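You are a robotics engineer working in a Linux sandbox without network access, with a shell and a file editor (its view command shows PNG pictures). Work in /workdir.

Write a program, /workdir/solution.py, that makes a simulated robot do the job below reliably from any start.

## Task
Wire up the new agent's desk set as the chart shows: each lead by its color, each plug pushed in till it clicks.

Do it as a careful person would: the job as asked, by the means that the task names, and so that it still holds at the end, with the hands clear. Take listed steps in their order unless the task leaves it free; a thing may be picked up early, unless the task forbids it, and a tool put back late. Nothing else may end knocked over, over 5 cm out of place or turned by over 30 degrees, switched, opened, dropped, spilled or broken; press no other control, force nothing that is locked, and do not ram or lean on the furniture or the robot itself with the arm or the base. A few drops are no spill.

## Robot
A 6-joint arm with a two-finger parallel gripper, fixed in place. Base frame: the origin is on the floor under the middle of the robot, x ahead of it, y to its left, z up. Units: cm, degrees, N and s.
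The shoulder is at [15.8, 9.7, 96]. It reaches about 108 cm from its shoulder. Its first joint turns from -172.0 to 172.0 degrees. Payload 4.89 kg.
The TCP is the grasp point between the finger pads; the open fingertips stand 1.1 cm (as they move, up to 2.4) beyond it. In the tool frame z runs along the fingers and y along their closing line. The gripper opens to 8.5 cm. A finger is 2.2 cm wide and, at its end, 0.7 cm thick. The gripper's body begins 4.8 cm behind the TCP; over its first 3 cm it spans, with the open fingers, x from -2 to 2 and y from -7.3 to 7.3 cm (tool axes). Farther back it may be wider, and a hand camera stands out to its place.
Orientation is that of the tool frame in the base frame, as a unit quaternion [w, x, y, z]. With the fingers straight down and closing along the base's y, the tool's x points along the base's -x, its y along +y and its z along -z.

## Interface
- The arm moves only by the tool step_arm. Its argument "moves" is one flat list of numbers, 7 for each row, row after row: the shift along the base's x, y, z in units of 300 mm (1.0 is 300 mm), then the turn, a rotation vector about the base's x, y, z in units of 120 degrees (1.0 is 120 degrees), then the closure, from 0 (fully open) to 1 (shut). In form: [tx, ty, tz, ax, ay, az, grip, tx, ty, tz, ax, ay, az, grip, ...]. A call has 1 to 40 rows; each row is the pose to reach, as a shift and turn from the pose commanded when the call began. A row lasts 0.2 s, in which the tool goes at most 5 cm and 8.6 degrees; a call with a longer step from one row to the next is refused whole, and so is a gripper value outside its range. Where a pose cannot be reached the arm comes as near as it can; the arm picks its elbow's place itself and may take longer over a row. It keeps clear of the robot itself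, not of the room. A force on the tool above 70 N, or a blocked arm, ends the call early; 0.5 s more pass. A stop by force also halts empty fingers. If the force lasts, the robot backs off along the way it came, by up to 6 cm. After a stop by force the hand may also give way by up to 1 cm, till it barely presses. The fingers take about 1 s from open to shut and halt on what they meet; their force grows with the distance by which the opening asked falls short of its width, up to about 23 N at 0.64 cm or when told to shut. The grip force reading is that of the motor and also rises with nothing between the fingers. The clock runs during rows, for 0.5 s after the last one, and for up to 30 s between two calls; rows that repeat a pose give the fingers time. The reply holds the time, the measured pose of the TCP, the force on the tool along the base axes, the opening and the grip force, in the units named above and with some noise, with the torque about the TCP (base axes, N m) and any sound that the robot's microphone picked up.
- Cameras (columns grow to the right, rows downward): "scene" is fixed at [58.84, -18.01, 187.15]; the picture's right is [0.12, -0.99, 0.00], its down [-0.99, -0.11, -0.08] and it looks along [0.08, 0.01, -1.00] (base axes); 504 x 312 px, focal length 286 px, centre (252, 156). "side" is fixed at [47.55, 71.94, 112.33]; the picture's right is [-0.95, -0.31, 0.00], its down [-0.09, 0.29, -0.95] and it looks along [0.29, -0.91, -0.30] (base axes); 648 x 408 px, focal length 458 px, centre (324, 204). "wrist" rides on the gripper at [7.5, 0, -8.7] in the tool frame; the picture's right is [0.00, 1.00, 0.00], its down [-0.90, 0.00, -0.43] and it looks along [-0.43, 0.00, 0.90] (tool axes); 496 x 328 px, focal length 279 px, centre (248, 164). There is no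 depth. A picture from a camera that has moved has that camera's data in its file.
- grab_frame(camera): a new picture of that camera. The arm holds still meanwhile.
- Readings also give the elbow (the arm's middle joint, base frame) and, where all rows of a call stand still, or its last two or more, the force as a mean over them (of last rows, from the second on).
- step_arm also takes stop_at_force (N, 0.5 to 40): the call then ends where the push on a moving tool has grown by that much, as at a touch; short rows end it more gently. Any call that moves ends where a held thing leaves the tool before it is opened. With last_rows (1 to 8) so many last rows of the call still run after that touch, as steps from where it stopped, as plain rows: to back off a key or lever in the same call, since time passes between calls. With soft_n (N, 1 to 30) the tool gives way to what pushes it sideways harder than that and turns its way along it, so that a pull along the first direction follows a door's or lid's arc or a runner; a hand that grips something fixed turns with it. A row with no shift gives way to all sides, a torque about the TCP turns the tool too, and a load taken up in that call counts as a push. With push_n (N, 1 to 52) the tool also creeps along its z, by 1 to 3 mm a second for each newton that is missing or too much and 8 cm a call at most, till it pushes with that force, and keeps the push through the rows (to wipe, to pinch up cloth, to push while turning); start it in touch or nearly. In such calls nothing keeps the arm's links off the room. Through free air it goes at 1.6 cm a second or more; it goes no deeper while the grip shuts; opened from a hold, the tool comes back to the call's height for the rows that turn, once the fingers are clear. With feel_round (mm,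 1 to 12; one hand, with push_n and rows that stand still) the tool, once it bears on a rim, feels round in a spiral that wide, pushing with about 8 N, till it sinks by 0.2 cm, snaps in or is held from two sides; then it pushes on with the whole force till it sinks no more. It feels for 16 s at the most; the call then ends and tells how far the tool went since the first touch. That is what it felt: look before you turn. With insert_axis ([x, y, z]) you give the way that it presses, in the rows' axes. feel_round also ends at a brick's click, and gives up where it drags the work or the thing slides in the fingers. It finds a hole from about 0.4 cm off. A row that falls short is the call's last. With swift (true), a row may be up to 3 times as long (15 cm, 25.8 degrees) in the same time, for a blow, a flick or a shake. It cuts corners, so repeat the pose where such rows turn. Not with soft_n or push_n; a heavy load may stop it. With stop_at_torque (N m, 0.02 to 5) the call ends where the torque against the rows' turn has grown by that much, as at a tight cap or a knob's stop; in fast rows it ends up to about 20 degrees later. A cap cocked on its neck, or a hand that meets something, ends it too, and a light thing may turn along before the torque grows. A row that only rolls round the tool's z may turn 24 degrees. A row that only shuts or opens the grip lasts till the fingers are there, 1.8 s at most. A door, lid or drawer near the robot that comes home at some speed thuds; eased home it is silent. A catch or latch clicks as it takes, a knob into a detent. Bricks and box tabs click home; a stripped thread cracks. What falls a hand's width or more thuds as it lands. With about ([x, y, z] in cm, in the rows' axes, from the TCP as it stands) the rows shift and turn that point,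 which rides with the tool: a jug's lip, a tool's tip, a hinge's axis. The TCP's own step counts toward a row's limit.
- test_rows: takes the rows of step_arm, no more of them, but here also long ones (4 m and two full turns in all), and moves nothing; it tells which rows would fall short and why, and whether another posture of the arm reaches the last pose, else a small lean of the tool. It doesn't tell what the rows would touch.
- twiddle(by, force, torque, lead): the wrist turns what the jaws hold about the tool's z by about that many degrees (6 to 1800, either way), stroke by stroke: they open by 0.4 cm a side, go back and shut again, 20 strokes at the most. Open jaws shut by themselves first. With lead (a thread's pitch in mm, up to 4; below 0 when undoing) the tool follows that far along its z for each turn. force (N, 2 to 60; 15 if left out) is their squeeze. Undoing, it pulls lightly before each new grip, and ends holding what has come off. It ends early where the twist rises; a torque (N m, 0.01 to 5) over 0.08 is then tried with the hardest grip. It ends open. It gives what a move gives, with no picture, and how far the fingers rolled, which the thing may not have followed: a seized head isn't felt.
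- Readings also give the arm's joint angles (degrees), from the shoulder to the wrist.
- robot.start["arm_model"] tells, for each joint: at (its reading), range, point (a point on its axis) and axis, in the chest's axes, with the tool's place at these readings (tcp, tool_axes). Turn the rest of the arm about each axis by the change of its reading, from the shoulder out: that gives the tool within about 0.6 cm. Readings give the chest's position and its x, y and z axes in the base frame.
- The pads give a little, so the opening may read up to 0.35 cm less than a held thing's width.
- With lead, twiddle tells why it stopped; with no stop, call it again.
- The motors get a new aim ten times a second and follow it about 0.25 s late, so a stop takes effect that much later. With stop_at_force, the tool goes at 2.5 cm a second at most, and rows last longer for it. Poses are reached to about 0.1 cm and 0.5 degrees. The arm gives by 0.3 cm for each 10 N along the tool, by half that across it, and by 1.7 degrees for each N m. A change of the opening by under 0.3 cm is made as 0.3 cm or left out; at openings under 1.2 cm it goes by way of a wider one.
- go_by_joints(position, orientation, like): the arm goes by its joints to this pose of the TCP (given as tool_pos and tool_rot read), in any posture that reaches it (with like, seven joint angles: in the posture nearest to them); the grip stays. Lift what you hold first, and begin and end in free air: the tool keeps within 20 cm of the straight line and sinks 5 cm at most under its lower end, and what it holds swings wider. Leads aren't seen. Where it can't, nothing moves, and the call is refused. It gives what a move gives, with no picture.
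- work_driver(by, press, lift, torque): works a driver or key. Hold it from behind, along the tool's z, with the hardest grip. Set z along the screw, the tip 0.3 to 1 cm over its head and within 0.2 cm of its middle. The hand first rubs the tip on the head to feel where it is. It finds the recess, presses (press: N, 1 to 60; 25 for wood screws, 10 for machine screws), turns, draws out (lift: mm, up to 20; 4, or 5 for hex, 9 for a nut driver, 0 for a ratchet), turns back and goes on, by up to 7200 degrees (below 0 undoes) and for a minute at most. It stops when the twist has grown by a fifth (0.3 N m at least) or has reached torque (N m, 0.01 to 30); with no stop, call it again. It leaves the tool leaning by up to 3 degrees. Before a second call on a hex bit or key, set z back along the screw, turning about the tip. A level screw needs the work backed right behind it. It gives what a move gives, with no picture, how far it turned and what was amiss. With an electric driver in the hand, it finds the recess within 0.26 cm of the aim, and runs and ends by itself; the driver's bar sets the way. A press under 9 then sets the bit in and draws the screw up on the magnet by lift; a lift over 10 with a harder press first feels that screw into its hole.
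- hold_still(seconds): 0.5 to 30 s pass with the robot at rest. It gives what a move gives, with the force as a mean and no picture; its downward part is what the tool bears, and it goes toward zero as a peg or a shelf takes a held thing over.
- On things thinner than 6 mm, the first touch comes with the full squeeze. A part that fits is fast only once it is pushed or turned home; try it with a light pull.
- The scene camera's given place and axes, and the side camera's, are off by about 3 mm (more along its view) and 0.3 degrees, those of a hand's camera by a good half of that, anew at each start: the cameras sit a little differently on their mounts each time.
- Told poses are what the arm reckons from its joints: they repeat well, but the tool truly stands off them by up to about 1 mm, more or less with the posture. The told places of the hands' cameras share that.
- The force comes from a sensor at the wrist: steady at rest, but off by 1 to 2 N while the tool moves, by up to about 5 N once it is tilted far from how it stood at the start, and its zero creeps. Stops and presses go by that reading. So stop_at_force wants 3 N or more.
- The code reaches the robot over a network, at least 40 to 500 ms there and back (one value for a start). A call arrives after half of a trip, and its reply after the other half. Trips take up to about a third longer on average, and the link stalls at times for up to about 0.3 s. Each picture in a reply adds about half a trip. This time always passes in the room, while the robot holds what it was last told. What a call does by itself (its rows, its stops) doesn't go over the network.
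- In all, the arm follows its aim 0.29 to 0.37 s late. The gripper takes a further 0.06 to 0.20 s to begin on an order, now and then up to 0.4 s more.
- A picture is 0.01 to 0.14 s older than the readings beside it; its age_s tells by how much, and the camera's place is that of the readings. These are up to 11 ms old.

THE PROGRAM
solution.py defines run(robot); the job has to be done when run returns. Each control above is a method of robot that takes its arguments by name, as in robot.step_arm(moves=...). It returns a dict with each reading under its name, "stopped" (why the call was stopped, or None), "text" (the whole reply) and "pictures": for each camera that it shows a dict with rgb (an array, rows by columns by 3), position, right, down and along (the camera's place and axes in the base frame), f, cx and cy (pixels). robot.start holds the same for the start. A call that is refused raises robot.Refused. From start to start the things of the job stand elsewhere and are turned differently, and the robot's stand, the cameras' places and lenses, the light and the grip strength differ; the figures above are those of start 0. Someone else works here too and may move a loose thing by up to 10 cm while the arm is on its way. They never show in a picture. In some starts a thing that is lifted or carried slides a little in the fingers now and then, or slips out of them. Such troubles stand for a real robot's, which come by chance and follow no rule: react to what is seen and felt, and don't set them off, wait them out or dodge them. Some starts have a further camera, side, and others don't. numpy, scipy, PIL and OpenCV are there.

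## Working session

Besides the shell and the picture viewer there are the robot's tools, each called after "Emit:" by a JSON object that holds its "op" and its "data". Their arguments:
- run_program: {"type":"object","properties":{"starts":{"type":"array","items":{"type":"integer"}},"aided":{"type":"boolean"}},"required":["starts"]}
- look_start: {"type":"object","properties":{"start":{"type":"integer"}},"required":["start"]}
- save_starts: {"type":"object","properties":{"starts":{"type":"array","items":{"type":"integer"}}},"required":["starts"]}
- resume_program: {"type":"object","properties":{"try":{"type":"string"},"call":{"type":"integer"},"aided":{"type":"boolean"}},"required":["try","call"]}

Start 0 reads:
time_s: 0.0
tool_pos: [41.51, -16.9, 109.48]
tool_rot: [0.0, 0.0, 1.0, -0.001]
force: [0.0, 0.0, 0.0]
torque: [0.0, 0.0, 0.0]
grip_width: 8.51
grasp_force: 0.1
joint angles: [-45.3, -16.5, 0.0, 111.1, 94.5, 90.1, -45.3]
elbow: [-1.99, 9.1, 136.71]
chest position: [-0.01, -0.01, 96.0]
chest axes: [[1.0, -0.0004, 0.0], [0.0004, 1.0, 0.0], [0.0, 0.0, 1.0]]
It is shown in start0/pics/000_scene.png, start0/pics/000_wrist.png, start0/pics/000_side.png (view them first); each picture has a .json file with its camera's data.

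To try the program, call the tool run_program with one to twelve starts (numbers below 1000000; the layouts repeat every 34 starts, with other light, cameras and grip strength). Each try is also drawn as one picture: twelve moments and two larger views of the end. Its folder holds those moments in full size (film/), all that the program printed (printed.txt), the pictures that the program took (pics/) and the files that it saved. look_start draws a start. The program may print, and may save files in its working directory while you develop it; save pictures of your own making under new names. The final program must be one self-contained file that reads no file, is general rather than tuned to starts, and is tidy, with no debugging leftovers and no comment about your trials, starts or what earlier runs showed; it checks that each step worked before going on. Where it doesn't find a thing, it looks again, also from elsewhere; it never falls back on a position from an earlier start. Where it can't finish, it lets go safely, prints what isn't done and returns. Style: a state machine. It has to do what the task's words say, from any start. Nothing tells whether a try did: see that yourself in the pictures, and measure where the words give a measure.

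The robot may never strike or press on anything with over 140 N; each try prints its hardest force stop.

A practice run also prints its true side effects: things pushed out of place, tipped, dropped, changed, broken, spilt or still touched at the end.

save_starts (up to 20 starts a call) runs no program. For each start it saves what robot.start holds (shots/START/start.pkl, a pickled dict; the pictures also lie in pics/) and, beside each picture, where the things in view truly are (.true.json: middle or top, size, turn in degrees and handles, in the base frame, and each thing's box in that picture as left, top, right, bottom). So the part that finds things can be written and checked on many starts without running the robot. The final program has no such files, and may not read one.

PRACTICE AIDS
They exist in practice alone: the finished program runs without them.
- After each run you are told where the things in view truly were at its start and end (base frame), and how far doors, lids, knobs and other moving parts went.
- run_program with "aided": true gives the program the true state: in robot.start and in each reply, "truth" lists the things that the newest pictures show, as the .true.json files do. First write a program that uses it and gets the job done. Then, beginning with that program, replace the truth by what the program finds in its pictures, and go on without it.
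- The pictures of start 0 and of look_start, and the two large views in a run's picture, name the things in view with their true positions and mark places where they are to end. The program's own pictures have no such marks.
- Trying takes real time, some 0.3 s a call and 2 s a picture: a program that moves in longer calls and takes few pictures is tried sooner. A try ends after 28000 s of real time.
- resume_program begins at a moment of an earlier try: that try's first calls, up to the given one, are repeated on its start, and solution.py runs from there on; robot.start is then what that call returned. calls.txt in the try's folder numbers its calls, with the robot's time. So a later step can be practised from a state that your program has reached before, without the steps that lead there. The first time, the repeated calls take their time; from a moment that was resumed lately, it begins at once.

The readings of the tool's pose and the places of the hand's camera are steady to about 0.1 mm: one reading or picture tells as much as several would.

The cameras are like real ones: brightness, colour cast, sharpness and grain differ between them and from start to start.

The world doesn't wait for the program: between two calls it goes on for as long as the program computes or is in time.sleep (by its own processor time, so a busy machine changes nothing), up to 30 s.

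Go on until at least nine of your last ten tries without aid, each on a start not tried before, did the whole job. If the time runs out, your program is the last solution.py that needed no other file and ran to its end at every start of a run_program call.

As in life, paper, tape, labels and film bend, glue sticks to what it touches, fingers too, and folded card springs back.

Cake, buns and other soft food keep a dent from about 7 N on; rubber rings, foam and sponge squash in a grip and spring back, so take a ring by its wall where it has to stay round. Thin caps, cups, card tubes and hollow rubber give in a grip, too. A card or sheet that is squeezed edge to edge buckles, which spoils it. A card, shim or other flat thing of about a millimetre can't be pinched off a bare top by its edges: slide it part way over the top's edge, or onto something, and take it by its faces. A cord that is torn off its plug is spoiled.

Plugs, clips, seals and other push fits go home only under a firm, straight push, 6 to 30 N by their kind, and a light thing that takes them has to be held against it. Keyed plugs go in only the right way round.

```bash
cd /workdir; ls -laR . | head -50; cat start0/pics/*.json; nproc; python3 -c "import cv2, scipy, numpy; print(cv2.__version__, scipy.__version__, numpy.__version__)"
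```

```text
.:
total 16
drwxr-xr-x  4 agent agent 4096 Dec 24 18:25 .
drwxr-xr-x 22 root  root  4096 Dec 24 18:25 ..
drwxr-xr-x  2 agent agent 4096 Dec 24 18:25 pics
drwxr-xr-x  3 agent agent 4096 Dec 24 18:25 start0

./pics:
total 8
drwxr-xr-x 2 agent agent 4096 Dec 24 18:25 .
drwxr-xr-x 4 agent agent 4096 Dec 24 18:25 ..

./start0:
total 12
drwxr-xr-x 3 agent agent 4096 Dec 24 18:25 .
drwxr-xr-x 4 agent agent 4096 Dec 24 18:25 ..
drwxr-xr-x 2 agent agent 4096 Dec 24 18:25 pics

./start0/pics:
total 896
drwxr-xr-x 2 agent agent   4096 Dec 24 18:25 .
drwxr-xr-x 3 agent agent   4096 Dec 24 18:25 ..
-rw-r--r-- 1 agent agent    197 Jan  1  1970 000_scene.json
-rw-r--r-- 1 agent agent 251930 Jan  1  1970 000_scene.png
-rw-r--r-- 1 agent agent    196 Jan  1  1970 000_side.json
-rw-r--r-- 1 agent agent 382002 Jan  1  1970 000_side.png
-rw-r--r-- 1 agent agent    193 Jan  1  1970 000_wrist.json
-rw-r--r-- 1 agent agent 255035 Jan  1  1970 000_wrist.png
{"position": [58.84, -18.01, 187.15], "right": [0.1153, -0.9933, 0.0], "down": [-0.9898, -0.1149, -0.0845], "along": [0.0839, 0.0097, -0.9964], "f": 285.6, "cx": 252.0, "cy": 156.0, "age_s": 0.034}{"position": [47.55, 71.94, 112.33], "right": [-0.9515, -0.3076, 0.0], "down": [-0.0922, 0.2852, -0.954], "along": [0.2935, -0.9078, -0.2997], "f": 458.5, "cx": 324.0, "cy": 204.0, "age_s": 0.016}{"position": [34.02, -16.89, 118.32], "right": [0.0004, 1.0, -0.0007], "down": [0.9029, -0.0, 0.4297], "along": [0.4297, -0.0009, -0.9029], "f": 278.9, "cx": 248.0, "cy": 164.0, "age_s": 0.032}2
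4.12.0 1.16.1 2.3.5
```

View /workdir/start0/pics/000_scene.png

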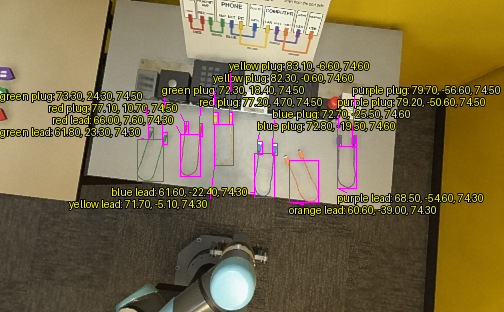

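View /workdir/start0/pics/000_wrist.png

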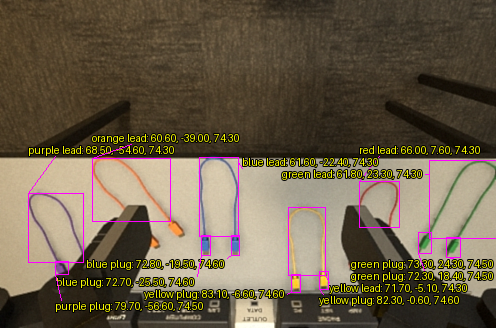

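View /workdir/start0/pics/000_side.png

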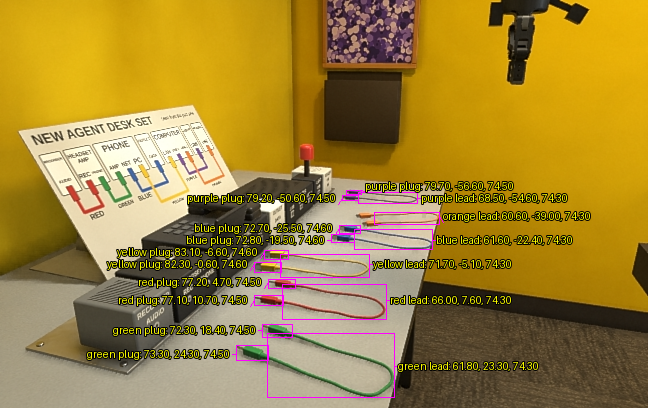

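Emit:
{"op": "save_starts", "data": {"starts": [0,1,2,3,4,5,6,7,8,9,10,11,12,13,14,15,16,17,18,19]}}

```text
shots/0: start.pkl, pics/000_scene.true.json, pics/000_wrist.true.json, pics/000_side.true.json
shots/1: start.pkl, pics/000_scene.true.json, pics/000_wrist.true.json, pics/000_side.true.json
shots/2: start.pkl, pics/000_scene.true.json, pics/000_wrist.true.json, pics/000_side.true.json
shots/3: start.pkl, pics/000_scene.true.json, pics/000_wrist.true.json, pics/000_side.true.json
shots/4: start.pkl, pics/000_scene.true.json, pics/000_wrist.true.json, pics/000_side.true.json
shots/5: start.pkl, pics/000_scene.true.json, pics/000_wrist.true.json, pics/000_side.true.json
shots/6: start.pkl, pics/000_scene.true.json, pics/000_wrist.true.json, pics/000_side.true.json
shots/7: start.pkl, pics/000_scene.true.json, pics/000_wrist.true.json, pics/000_side.true.json
shots/8: start.pkl, pics/000_scene.true.json, pics/000_wrist.true.json, pics/000_side.true.json
shots/9: start.pkl, pics/000_scene.true.json, pics/000_wrist.true.json, pics/000_side.true.json
shots/10: start.pkl, pics/000_scene.true.json, pics/000_wrist.true.json, pics/000_side.true.json
shots/11: start.pkl, pics/000_scene.true.json, pics/000_wrist.true.json, pics/000_side.true.json
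shots/12: start.pkl, pics/000_scene.true.json, pics/000_wrist.true.json, pics/000_side.true.json
shots/13: start.pkl, pics/000_scene.true.json, pics/000_wrist.true.json, pics/000_side.true.json
shots/14: start.pkl, pics/000_scene.true.json, pics/000_wrist.true.json, pics/000_side.true.json
shots/15: start.pkl, pics/000_scene.true.json, pics/000_wrist.true.json, pics/000_side.true.json
shots/16: start.pkl, pics/000_scene.true.json, pics/000_wrist.true.json, pics/000_side.true.json
shots/17: start.pkl, pics/000_scene.true.json, pics/000_wrist.true.json, pics/000_side.true.json
shots/18: start.pkl, pics/000_scene.true.json, pics/000_wrist.true.json, pics/000_side.true.json
shots/19: start.pkl, pics/000_scene.true.json, pics/000_wrist.true.json, pics/000_side.true.json
```

```bash
cd /workdir; ls shots/0 shots/0/pics; cat shots/0/pics/000_scene.true.json; echo; cat shots/0/pics/000_side.true.json; python3 -c "
import pickle
s=pickle.load(open('shots/0/start.pkl','rb'))
for k,v in s.items():
    if k!='pictures': print(k,v)
print({k:{kk:(vv.shape if hasattr(vv,'shape') else vv) for kk,vv in v.items()} for k,v in s['pictures'].items()})
"
```

```text
shots/0:
pics
start.pkl

shots/0/pics:
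000_scene.json
000_scene.png
000_scene.true.json
000_side.json
000_side.png
000_side.true.json
000_wrist.json
000_wrist.png
000_wrist.true.json
{"time_s": 0.0, "things": [{"name": "red lead", "centre": [66.0, 7.6, 74.3], "corners": [[59.8, 5.2, 74.2], [74.9, 4.7, 74.5], [74.8, 10.7, 74.5], [59.1, 9.7, 74.2]], "top_z": 74.6, "box": [180, 134, 200, 176]}, {"name": "red plug", "centre": [77.1, 10.7, 74.5], "size": [1.1, 1.1, 5.1], "yaw": -89.0, "tilt": 90, "foot_top_z": [74.0, 75.1], "box": [184, 121, 188, 134]}, {"name": "red plug", "centre": [77.2, 4.7, 74.5], "size": [1.1, 1.1, 5.1], "yaw": -89.0, "tilt": 90, "foot_top_z": [74.0, 75.1], "box": [199, 123, 202, 136]}, {"name": "green lead", "centre": [61.8, 23.3, 74.3], "corners": [[70.0, 18.8, 74.5], [71.0, 24.7, 74.5], [55.9, 26.9, 74.2], [55.0, 21.8, 74.2]], "top_z": 74.6, "box": [137, 139, 163, 181]}, {"name": "green plug", "centre": [73.3, 24.3, 74.5], "size": [1.1, 1.1, 5.1], "yaw": -100.0, "tilt": 90, "foot_top_z": [74.0, 75.1], "box": [148, 127, 153, 139]}, {"name": "green plug", "centre": [72.3, 18.4, 74.5], "size": [1.1, 1.1, 5.1], "yaw": -100.0, "tilt": 90, "foot_top_z": [74.0, 75.1], "box": [162, 132, 167, 144]}, {"name": "blue lead", "centre": [61.6, -22.4, 74.3], "corners": [[54.6, -24.7, 74.2], [70.4, -25.5, 74.6], [70.5, -19.5, 74.6], [54.7, -20.6, 74.2]], "top_z": 74.7, "box": [254, 153, 274, 197]}, {"name": "blue plug", "centre": [72.8, -19.5, 74.6], "size": [1.5, 1.3, 5.0], "yaw": -90.0, "tilt": 90, "foot_top_z": [74.0, 75.3], "box": [257, 141, 262, 154]}, {"name": "blue plug", "centre": [72.7, -25.5, 74.6], "size": [1.5, 1.3, 5.0], "yaw": -90.0, "tilt": 90, "foot_top_z": [74.0, 75.3], "box": [272, 143, 277, 155]}, {"name": "yellow lead", "centre": [71.7, -5.1, 74.3], "corners": [[65.2, -8.2, 74.2], [80.8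, -6.9, 74.6], [80.1, -0.9, 74.6], [65.2, -3.6, 74.2]], "top_z": 74.7, "box": [214, 124, 233, 165]}, {"name": "yellow plug", "centre": [82.3, -0.6, 74.6], "size": [1.5, 1.3, 5.0], "yaw": -82.0, "tilt": 90, "foot_top_z": [74.0, 75.3], "box": [213, 112, 218, 124]}, {"name": "yellow plug", "centre": [83.1, -6.6, 74.6], "size": [1.5, 1.3, 5.0], "yaw": -82.0, "tilt": 90, "foot_top_z": [74.0, 75.3], "box": [229, 112, 232, 124]}, {"name": "purple lead", "centre": [68.5, -54.6, 74.3], "corners": [[62.0, -57.5, 74.2], [77.6, -56.8, 74.5], [77.1, -50.8, 74.5], [62.1, -52.9, 74.2]], "top_z": 74.5, "box": [337, 146, 356, 188]}, {"name": "purple plug", "centre": [79.2, -50.6, 74.5], "size": [1.7, 1.0, 4.6], "yaw": -85.0, "tilt": 90, "foot_top_z": [74.0, 75.0], "box": [337, 135, 341, 146]}, {"name": "purple plug", "centre": [79.7, -56.6, 74.5], "size": [1.7, 1.0, 4.6], "yaw": -85.0, "tilt": 90, "foot_top_z": [74.0, 75.0], "box": [352, 135, 356, 147]}, {"name": "orange lead", "centre": [60.6, -39.0, 74.3], "corners": [[55.8, -44.3, 74.2], [69.8, -37.3, 74.5], [66.9, -32.0, 74.5], [54.0, -40.0, 74.2]], "top_z": 74.5, "box": [289, 160, 318, 202]}]}
{"time_s": 0.0, "things": [{"name": "red lead", "centre": [66.0, 7.6, 74.3], "corners": [[59.8, 5.2, 74.2], [74.9, 4.7, 74.5], [74.8, 10.7, 74.5], [59.1, 9.7, 74.2]], "top_z": 74.6, "box": [282, 284, 386, 319]}, {"name": "red plug", "centre": [77.1, 10.7, 74.5], "size": [1.1, 1.1, 5.1], "yaw": -89.0, "tilt": 90, "foot_top_z": [74.0, 75.1], "box": [254, 295, 283, 305]}, {"name": "red plug", "centre": [77.2, 4.7, 74.5], "size": [1.1, 1.1, 5.1], "yaw": -89.0, "tilt": 90, "foot_top_z": [74.0, 75.1], "box": [268, 279, 295, 288]}, {"name": "green lead", "centre": [61.8, 23.3, 74.3], "corners": [[70.0, 18.8, 74.5], [71.0, 24.7, 74.5], [55.9, 26.9, 74.2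], [55.0, 21.8, 74.2]], "top_z": 74.6, "box": [267, 333, 394, 397]}, {"name": "green plug", "centre": [73.3, 24.3, 74.5], "size": [1.1, 1.1, 5.1], "yaw": -100.0, "tilt": 90, "foot_top_z": [74.0, 75.1], "box": [236, 345, 268, 360]}, {"name": "green plug", "centre": [72.3, 18.4, 74.5], "size": [1.1, 1.1, 5.1], "yaw": -100.0, "tilt": 90, "foot_top_z": [74.0, 75.1], "box": [262, 324, 292, 337]}, {"name": "blue lead", "centre": [61.6, -22.4, 74.3], "corners": [[54.6, -24.7, 74.2], [70.4, -25.5, 74.6], [70.5, -19.5, 74.6], [54.7, -20.6, 74.2]], "top_z": 74.7, "box": [354, 229, 432, 249]}, {"name": "blue plug", "centre": [72.8, -19.5, 74.6], "size": [1.5, 1.3, 5.0], "yaw": -90.0, "tilt": 90, "foot_top_z": [74.0, 75.3], "box": [331, 234, 354, 242]}, {"name": "blue plug", "centre": [72.7, -25.5, 74.6], "size": [1.5, 1.3, 5.0], "yaw": -90.0, "tilt": 90, "foot_top_z": [74.0, 75.3], "box": [339, 225, 360, 233]}, {"name": "yellow lead", "centre": [71.7, -5.1, 74.3], "corners": [[65.2, -8.2, 74.2], [80.8, -6.9, 74.6], [80.1, -0.9, 74.6], [65.2, -3.6, 74.2]], "top_z": 74.7, "box": [280, 254, 369, 277]}, {"name": "yellow plug", "centre": [82.3, -0.6, 74.6], "size": [1.5, 1.3, 5.0], "yaw": -82.0, "tilt": 90, "foot_top_z": [74.0, 75.3], "box": [254, 262, 281, 272]}, {"name": "yellow plug", "centre": [83.1, -6.6, 74.6], "size": [1.5, 1.3, 5.0], "yaw": -82.0, "tilt": 90, "foot_top_z": [74.0, 75.3], "box": [264, 250, 288, 259]}, {"name": "purple lead", "centre": [68.5, -54.6, 74.3], "corners": [[62.0, -57.5, 74.2], [77.6, -56.8, 74.5], [77.1, -50.8, 74.5], [62.1, -52.9, 74.2]], "top_z": 74.5, "box": [358, 192, 417, 203]}, {"name": "purple plug", "centre": [79.2, -50.6, 74.5], "size": [1.7, 1.0, 4.6], "yaw": -85.0, "tilt": 90, "foot_top_z": [74.0, 75.0], "box": [342, 195, 358, 200]}, {"name":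 "purple plug", "centre": [79.7, -56.6, 74.5], "size": [1.7, 1.0, 4.6], "yaw": -85.0, "tilt": 90, "foot_top_z": [74.0, 75.0], "box": [346, 190, 361, 194]}, {"name": "orange lead", "centre": [60.6, -39.0, 74.3], "corners": [[55.8, -44.3, 74.2], [69.8, -37.3, 74.5], [66.9, -32.0, 74.5], [54.0, -40.0, 74.2]], "top_z": 74.5, "box": [374, 212, 439, 224]}]}stopped None
text time_s: 0.0
tool_pos: [41.51, -16.9, 109.48]
tool_rot: [0.0, 0.0, 1.0, -0.001]
force: [0.0, 0.0, 0.0]
torque: [0.0, 0.0, 0.0]
grip_width: 8.51
grasp_force: 0.1
joint angles: [-45.3, -16.5, 0.0, 111.1, 94.5, 90.1, -45.3]
elbow: [-1.99, 9.1, 136.71]
chest position: [-0.01, -0.01, 96.0]
chest axes: [[1.0, -0.0004, 0.0], [0.0004, 1.0, 0.0], [0.0, 0.0, 1.0]]
time_s 0.0
tool_pos [41.51, -16.9, 109.48]
tool_rot [0.0, 0.0, 1.0, -0.001]
force [0.0, 0.0, 0.0]
torque [0.0, 0.0, 0.0]
grip_width 8.51
grasp_force 0.1
joint angles [-45.3, -16.5, 0.0, 111.1, 94.5, 90.1, -45.3]
elbow [-1.99, 9.1, 136.71]
chest position [-0.01, -0.01, 96.0]
chest axes [[1.0, -0.0004, 0.0], [0.0004, 1.0, 0.0], [0.0, 0.0, 1.0]]
arm_model {'at': [-45.31, -16.54, 0.0, 111.05, 94.53, 90.07, -45.31], 'range': [[-170.0, 170.0], [-95.0, 112.0], [0.0, 0.0], [2.0, 164.0], [-66.0, 273.0], [-170.0, 170.0], [-175.0, 175.0]], 'point': [[6.0, 0.0, 0.0], [15.81, 9.7, 0.0], [15.81, 9.7, 0.0], [-2.01, 9.09, 40.74], [25.47, -18.69, 37.66], [34.5, -9.76, 37.66], [41.53, -16.88, 27.66]], 'axis': [[0.0, 0.0, 1.0], [0.711, 0.7032, 0.0], [0.0, 0.0, 0.0], [0.711, 0.7032, 0.0], [-0.711, -0.7032, 0.0], [-0.7032, 0.711, -0.0003], [-0.0006, -0.001, -1.0]], 'slides': [False, False, False, False, False, False, False], 'tcp': [41.52, -16.89, 13.45], 'tool_axes': [[-1.0, 0.0, 0.0006], [0.0, 1.0, -0.001], [-0.0006, -0.001, -1.0]]}
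{'scene': {'position': (3,), 'right': (3,), 'down': (3,), 'along': (3,), 'f': 285.6, 'cx': 252.0, 'cy': 156.0, 'age_s': 0.034, 'rgb': (312, 504, 3)}, 'wrist': {'position': (3,), 'right': (3,), 'down': (3,), 'along': (3,), 'f': 278.9, 'cx': 248.0, 'cy': 164.0, 'age_s': 0.032, 'rgb': (328, 496, 3)}, 'side': {'position': (3,), 'right': (3,), 'down': (3,), 'along': (3,), 'f': 458.5, 'cx': 324.0, 'cy': 204.0, 'age_s': 0.016, 'rgb': (408, 648, 3)}}
```

Emit:
{"op": "save_starts", "data": {"starts": [20,21,22,23,24,25,26,27,28,29,30,31,32,33]}}

```text
shots/20: start.pkl, pics/000_scene.true.json, pics/000_wrist.true.json, pics/000_side.true.json
shots/21: start.pkl, pics/000_scene.true.json, pics/000_wrist.true.json, pics/000_side.true.json
shots/22: start.pkl, pics/000_scene.true.json, pics/000_wrist.true.json, pics/000_side.true.json
shots/23: start.pkl, pics/000_scene.true.json, pics/000_wrist.true.json, pics/000_side.true.json
shots/24: start.pkl, pics/000_scene.true.json, pics/000_wrist.true.json, pics/000_side.true.json
shots/25: start.pkl, pics/000_scene.true.json, pics/000_wrist.true.json, pics/000_side.true.json
shots/26: start.pkl, pics/000_scene.true.json, pics/000_wrist.true.json, pics/000_side.true.json
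shots/27: start.pkl, pics/000_scene.true.json, pics/000_wrist.true.json, pics/000_side.true.json
shots/28: start.pkl, pics/000_scene.true.json, pics/000_wrist.true.json, pics/000_side.true.json
shots/29: start.pkl, pics/000_scene.true.json, pics/000_wrist.true.json, pics/000_side.true.json
shots/30: start.pkl, pics/000_scene.true.json, pics/000_wrist.true.json, pics/000_side.true.json
shots/31: start.pkl, pics/000_scene.true.json, pics/000_wrist.true.json, pics/000_side.true.json
shots/32: start.pkl, pics/000_scene.true.json, pics/000_wrist.true.json, pics/000_side.true.json
shots/33: start.pkl, pics/000_scene.true.json, pics/000_wrist.true.json, pics/000_side.true.json
```

```bash
cd /workdir; mkdir -p v; cat > up.py <<'E'
import sys,cv2
# up.py in out scale [x0 y0 x1 y1]
im=cv2.imread(sys.argv[1]); s=float(sys.argv[3])
if len(sys.argv)>4:
    x0,y0,x1,y1=map(int,sys.argv[4:8]); im=im[y0:y1,x0:x1]
cv2.imwrite(sys.argv[2],cv2.resize(im,None,fx=s,fy=s,interpolation=cv2.INTER_CUBIC))
E
python3 up.py shots/0/pics/000_side.png v/a.png 4 0 90 400 400; python3 up.py shots/0/pics/000_scene.png v/b.png 4.5 90 0 420 220; python3 up.py shots/0/pics/000_wrist.png v/c.png 3
```

```text
(no output)
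```

View /workdir/v/a.png

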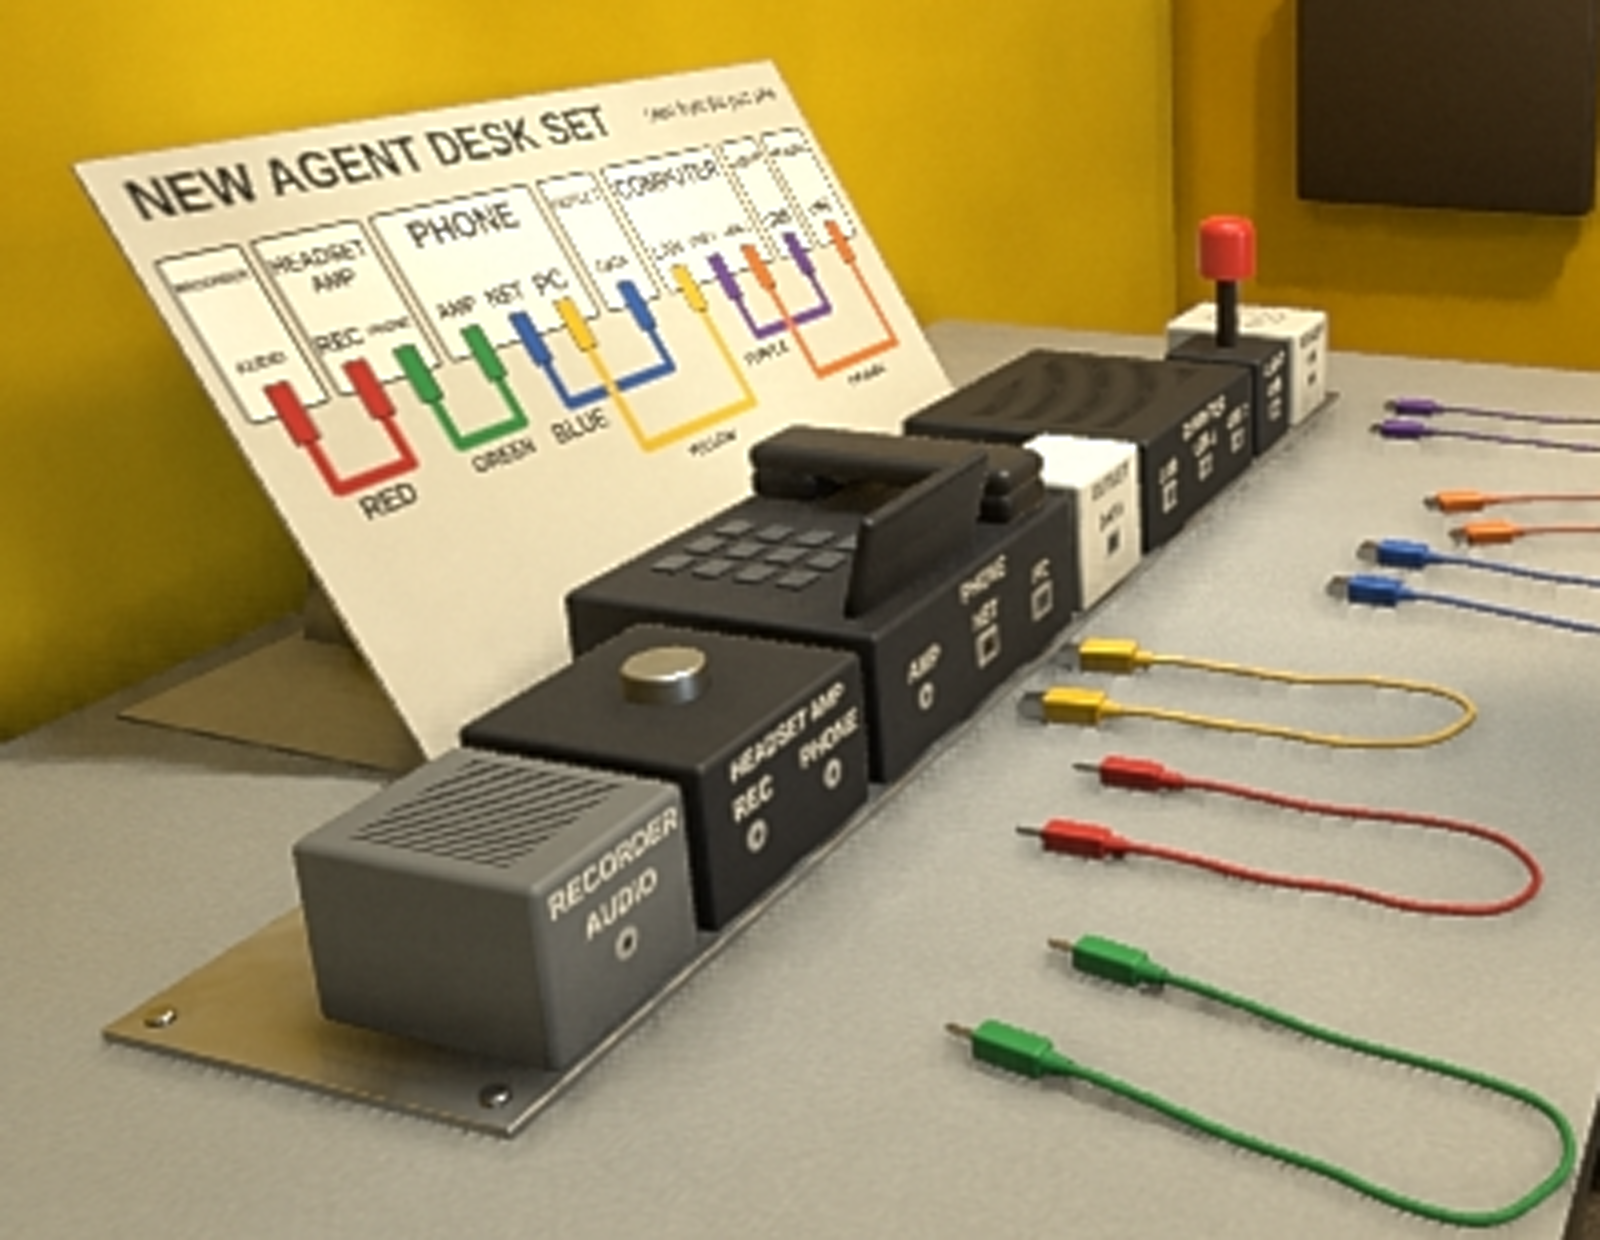

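View /workdir/v/b.png

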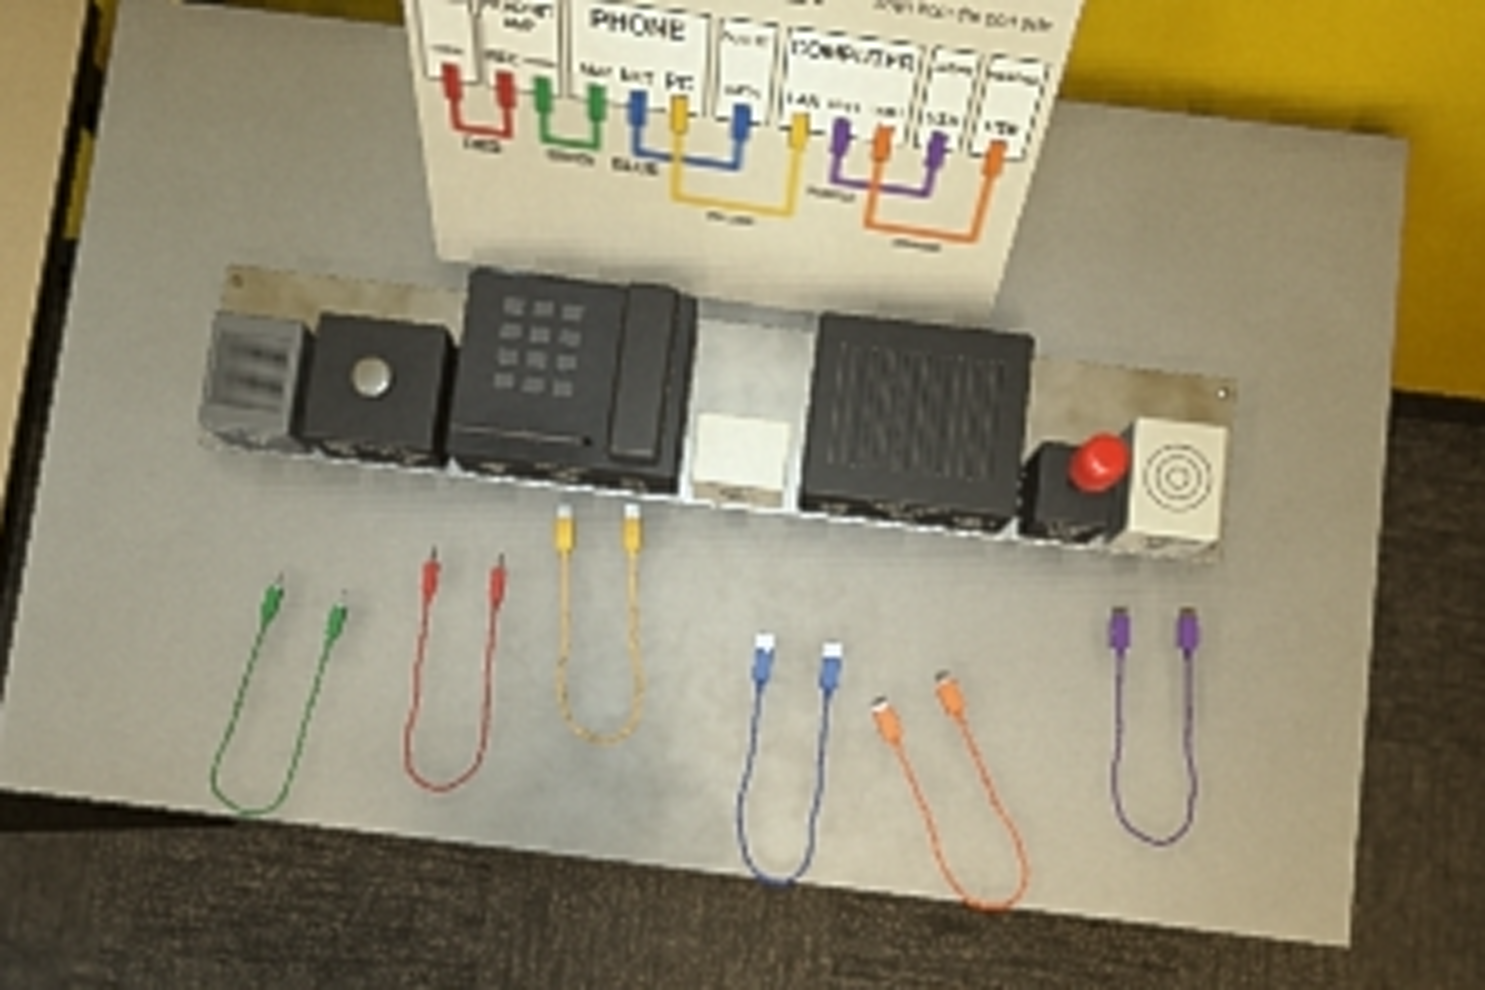

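View /workdir/v/c.png

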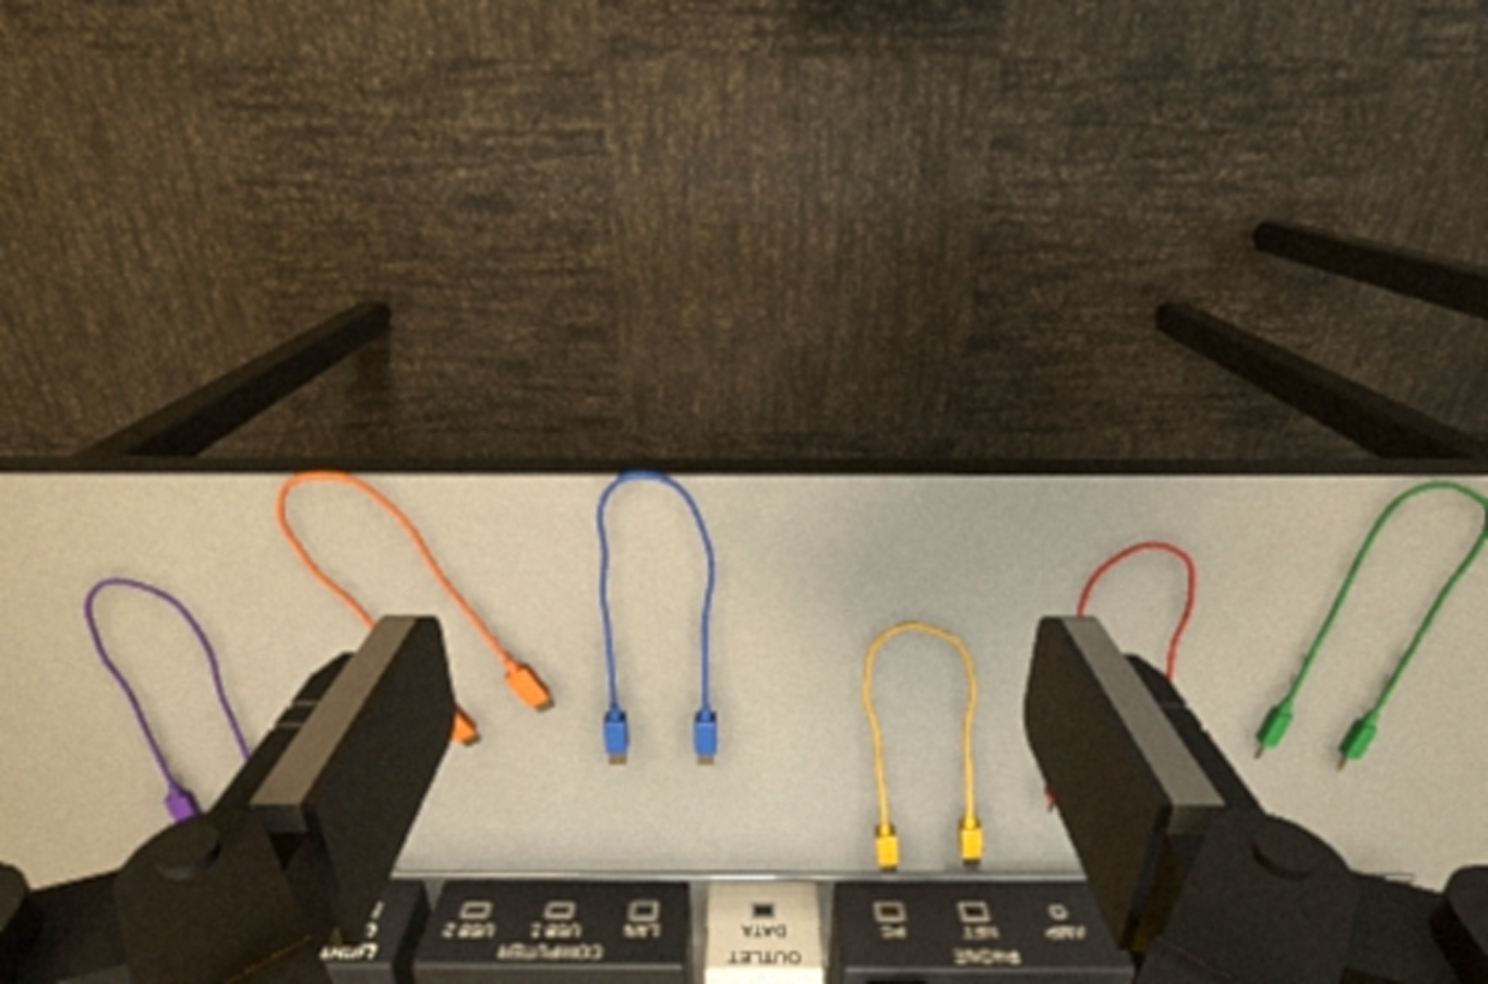

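```bash
cd /workdir; cat > mont.py <<'E'
import cv2,numpy as np,sys
def mont(ims,cols):
    h=max(i.shape[0] for i in ims); w=max(i.shape[1] for i in ims)
    rows=(len(ims)+cols-1)//cols
    M=np.zeros((rows*h,cols*w,3),np.uint8)
    for k,i in enumerate(ims):
        M[(k//cols)*h:(k//cols)*h+i.shape[0],(k%cols)*w:(k%cols)*w+i.shape[1]]=i
    return M
E
python3 -c "
from mont import *
for j,rg in enumerate([range(0,12),range(12,24),range(24,34)]):
    ims=[]
    for s in rg:
        im=cv2.imread(f'shots/{s}/pics/000_scene.png'); im=cv2.resize(im,None,fx=1.3,fy=1.3,interpolation=cv2.INTER_CUBIC)
        cv2.putText(im,str(s),(5,25),0,0.9,(255,255,255),2); ims.append(im)
    cv2.imwrite(f'v/m{j}.png',mont(ims,3))
"; ls shots/*/pics/000_side.png | wc -l
```

```text
34
```

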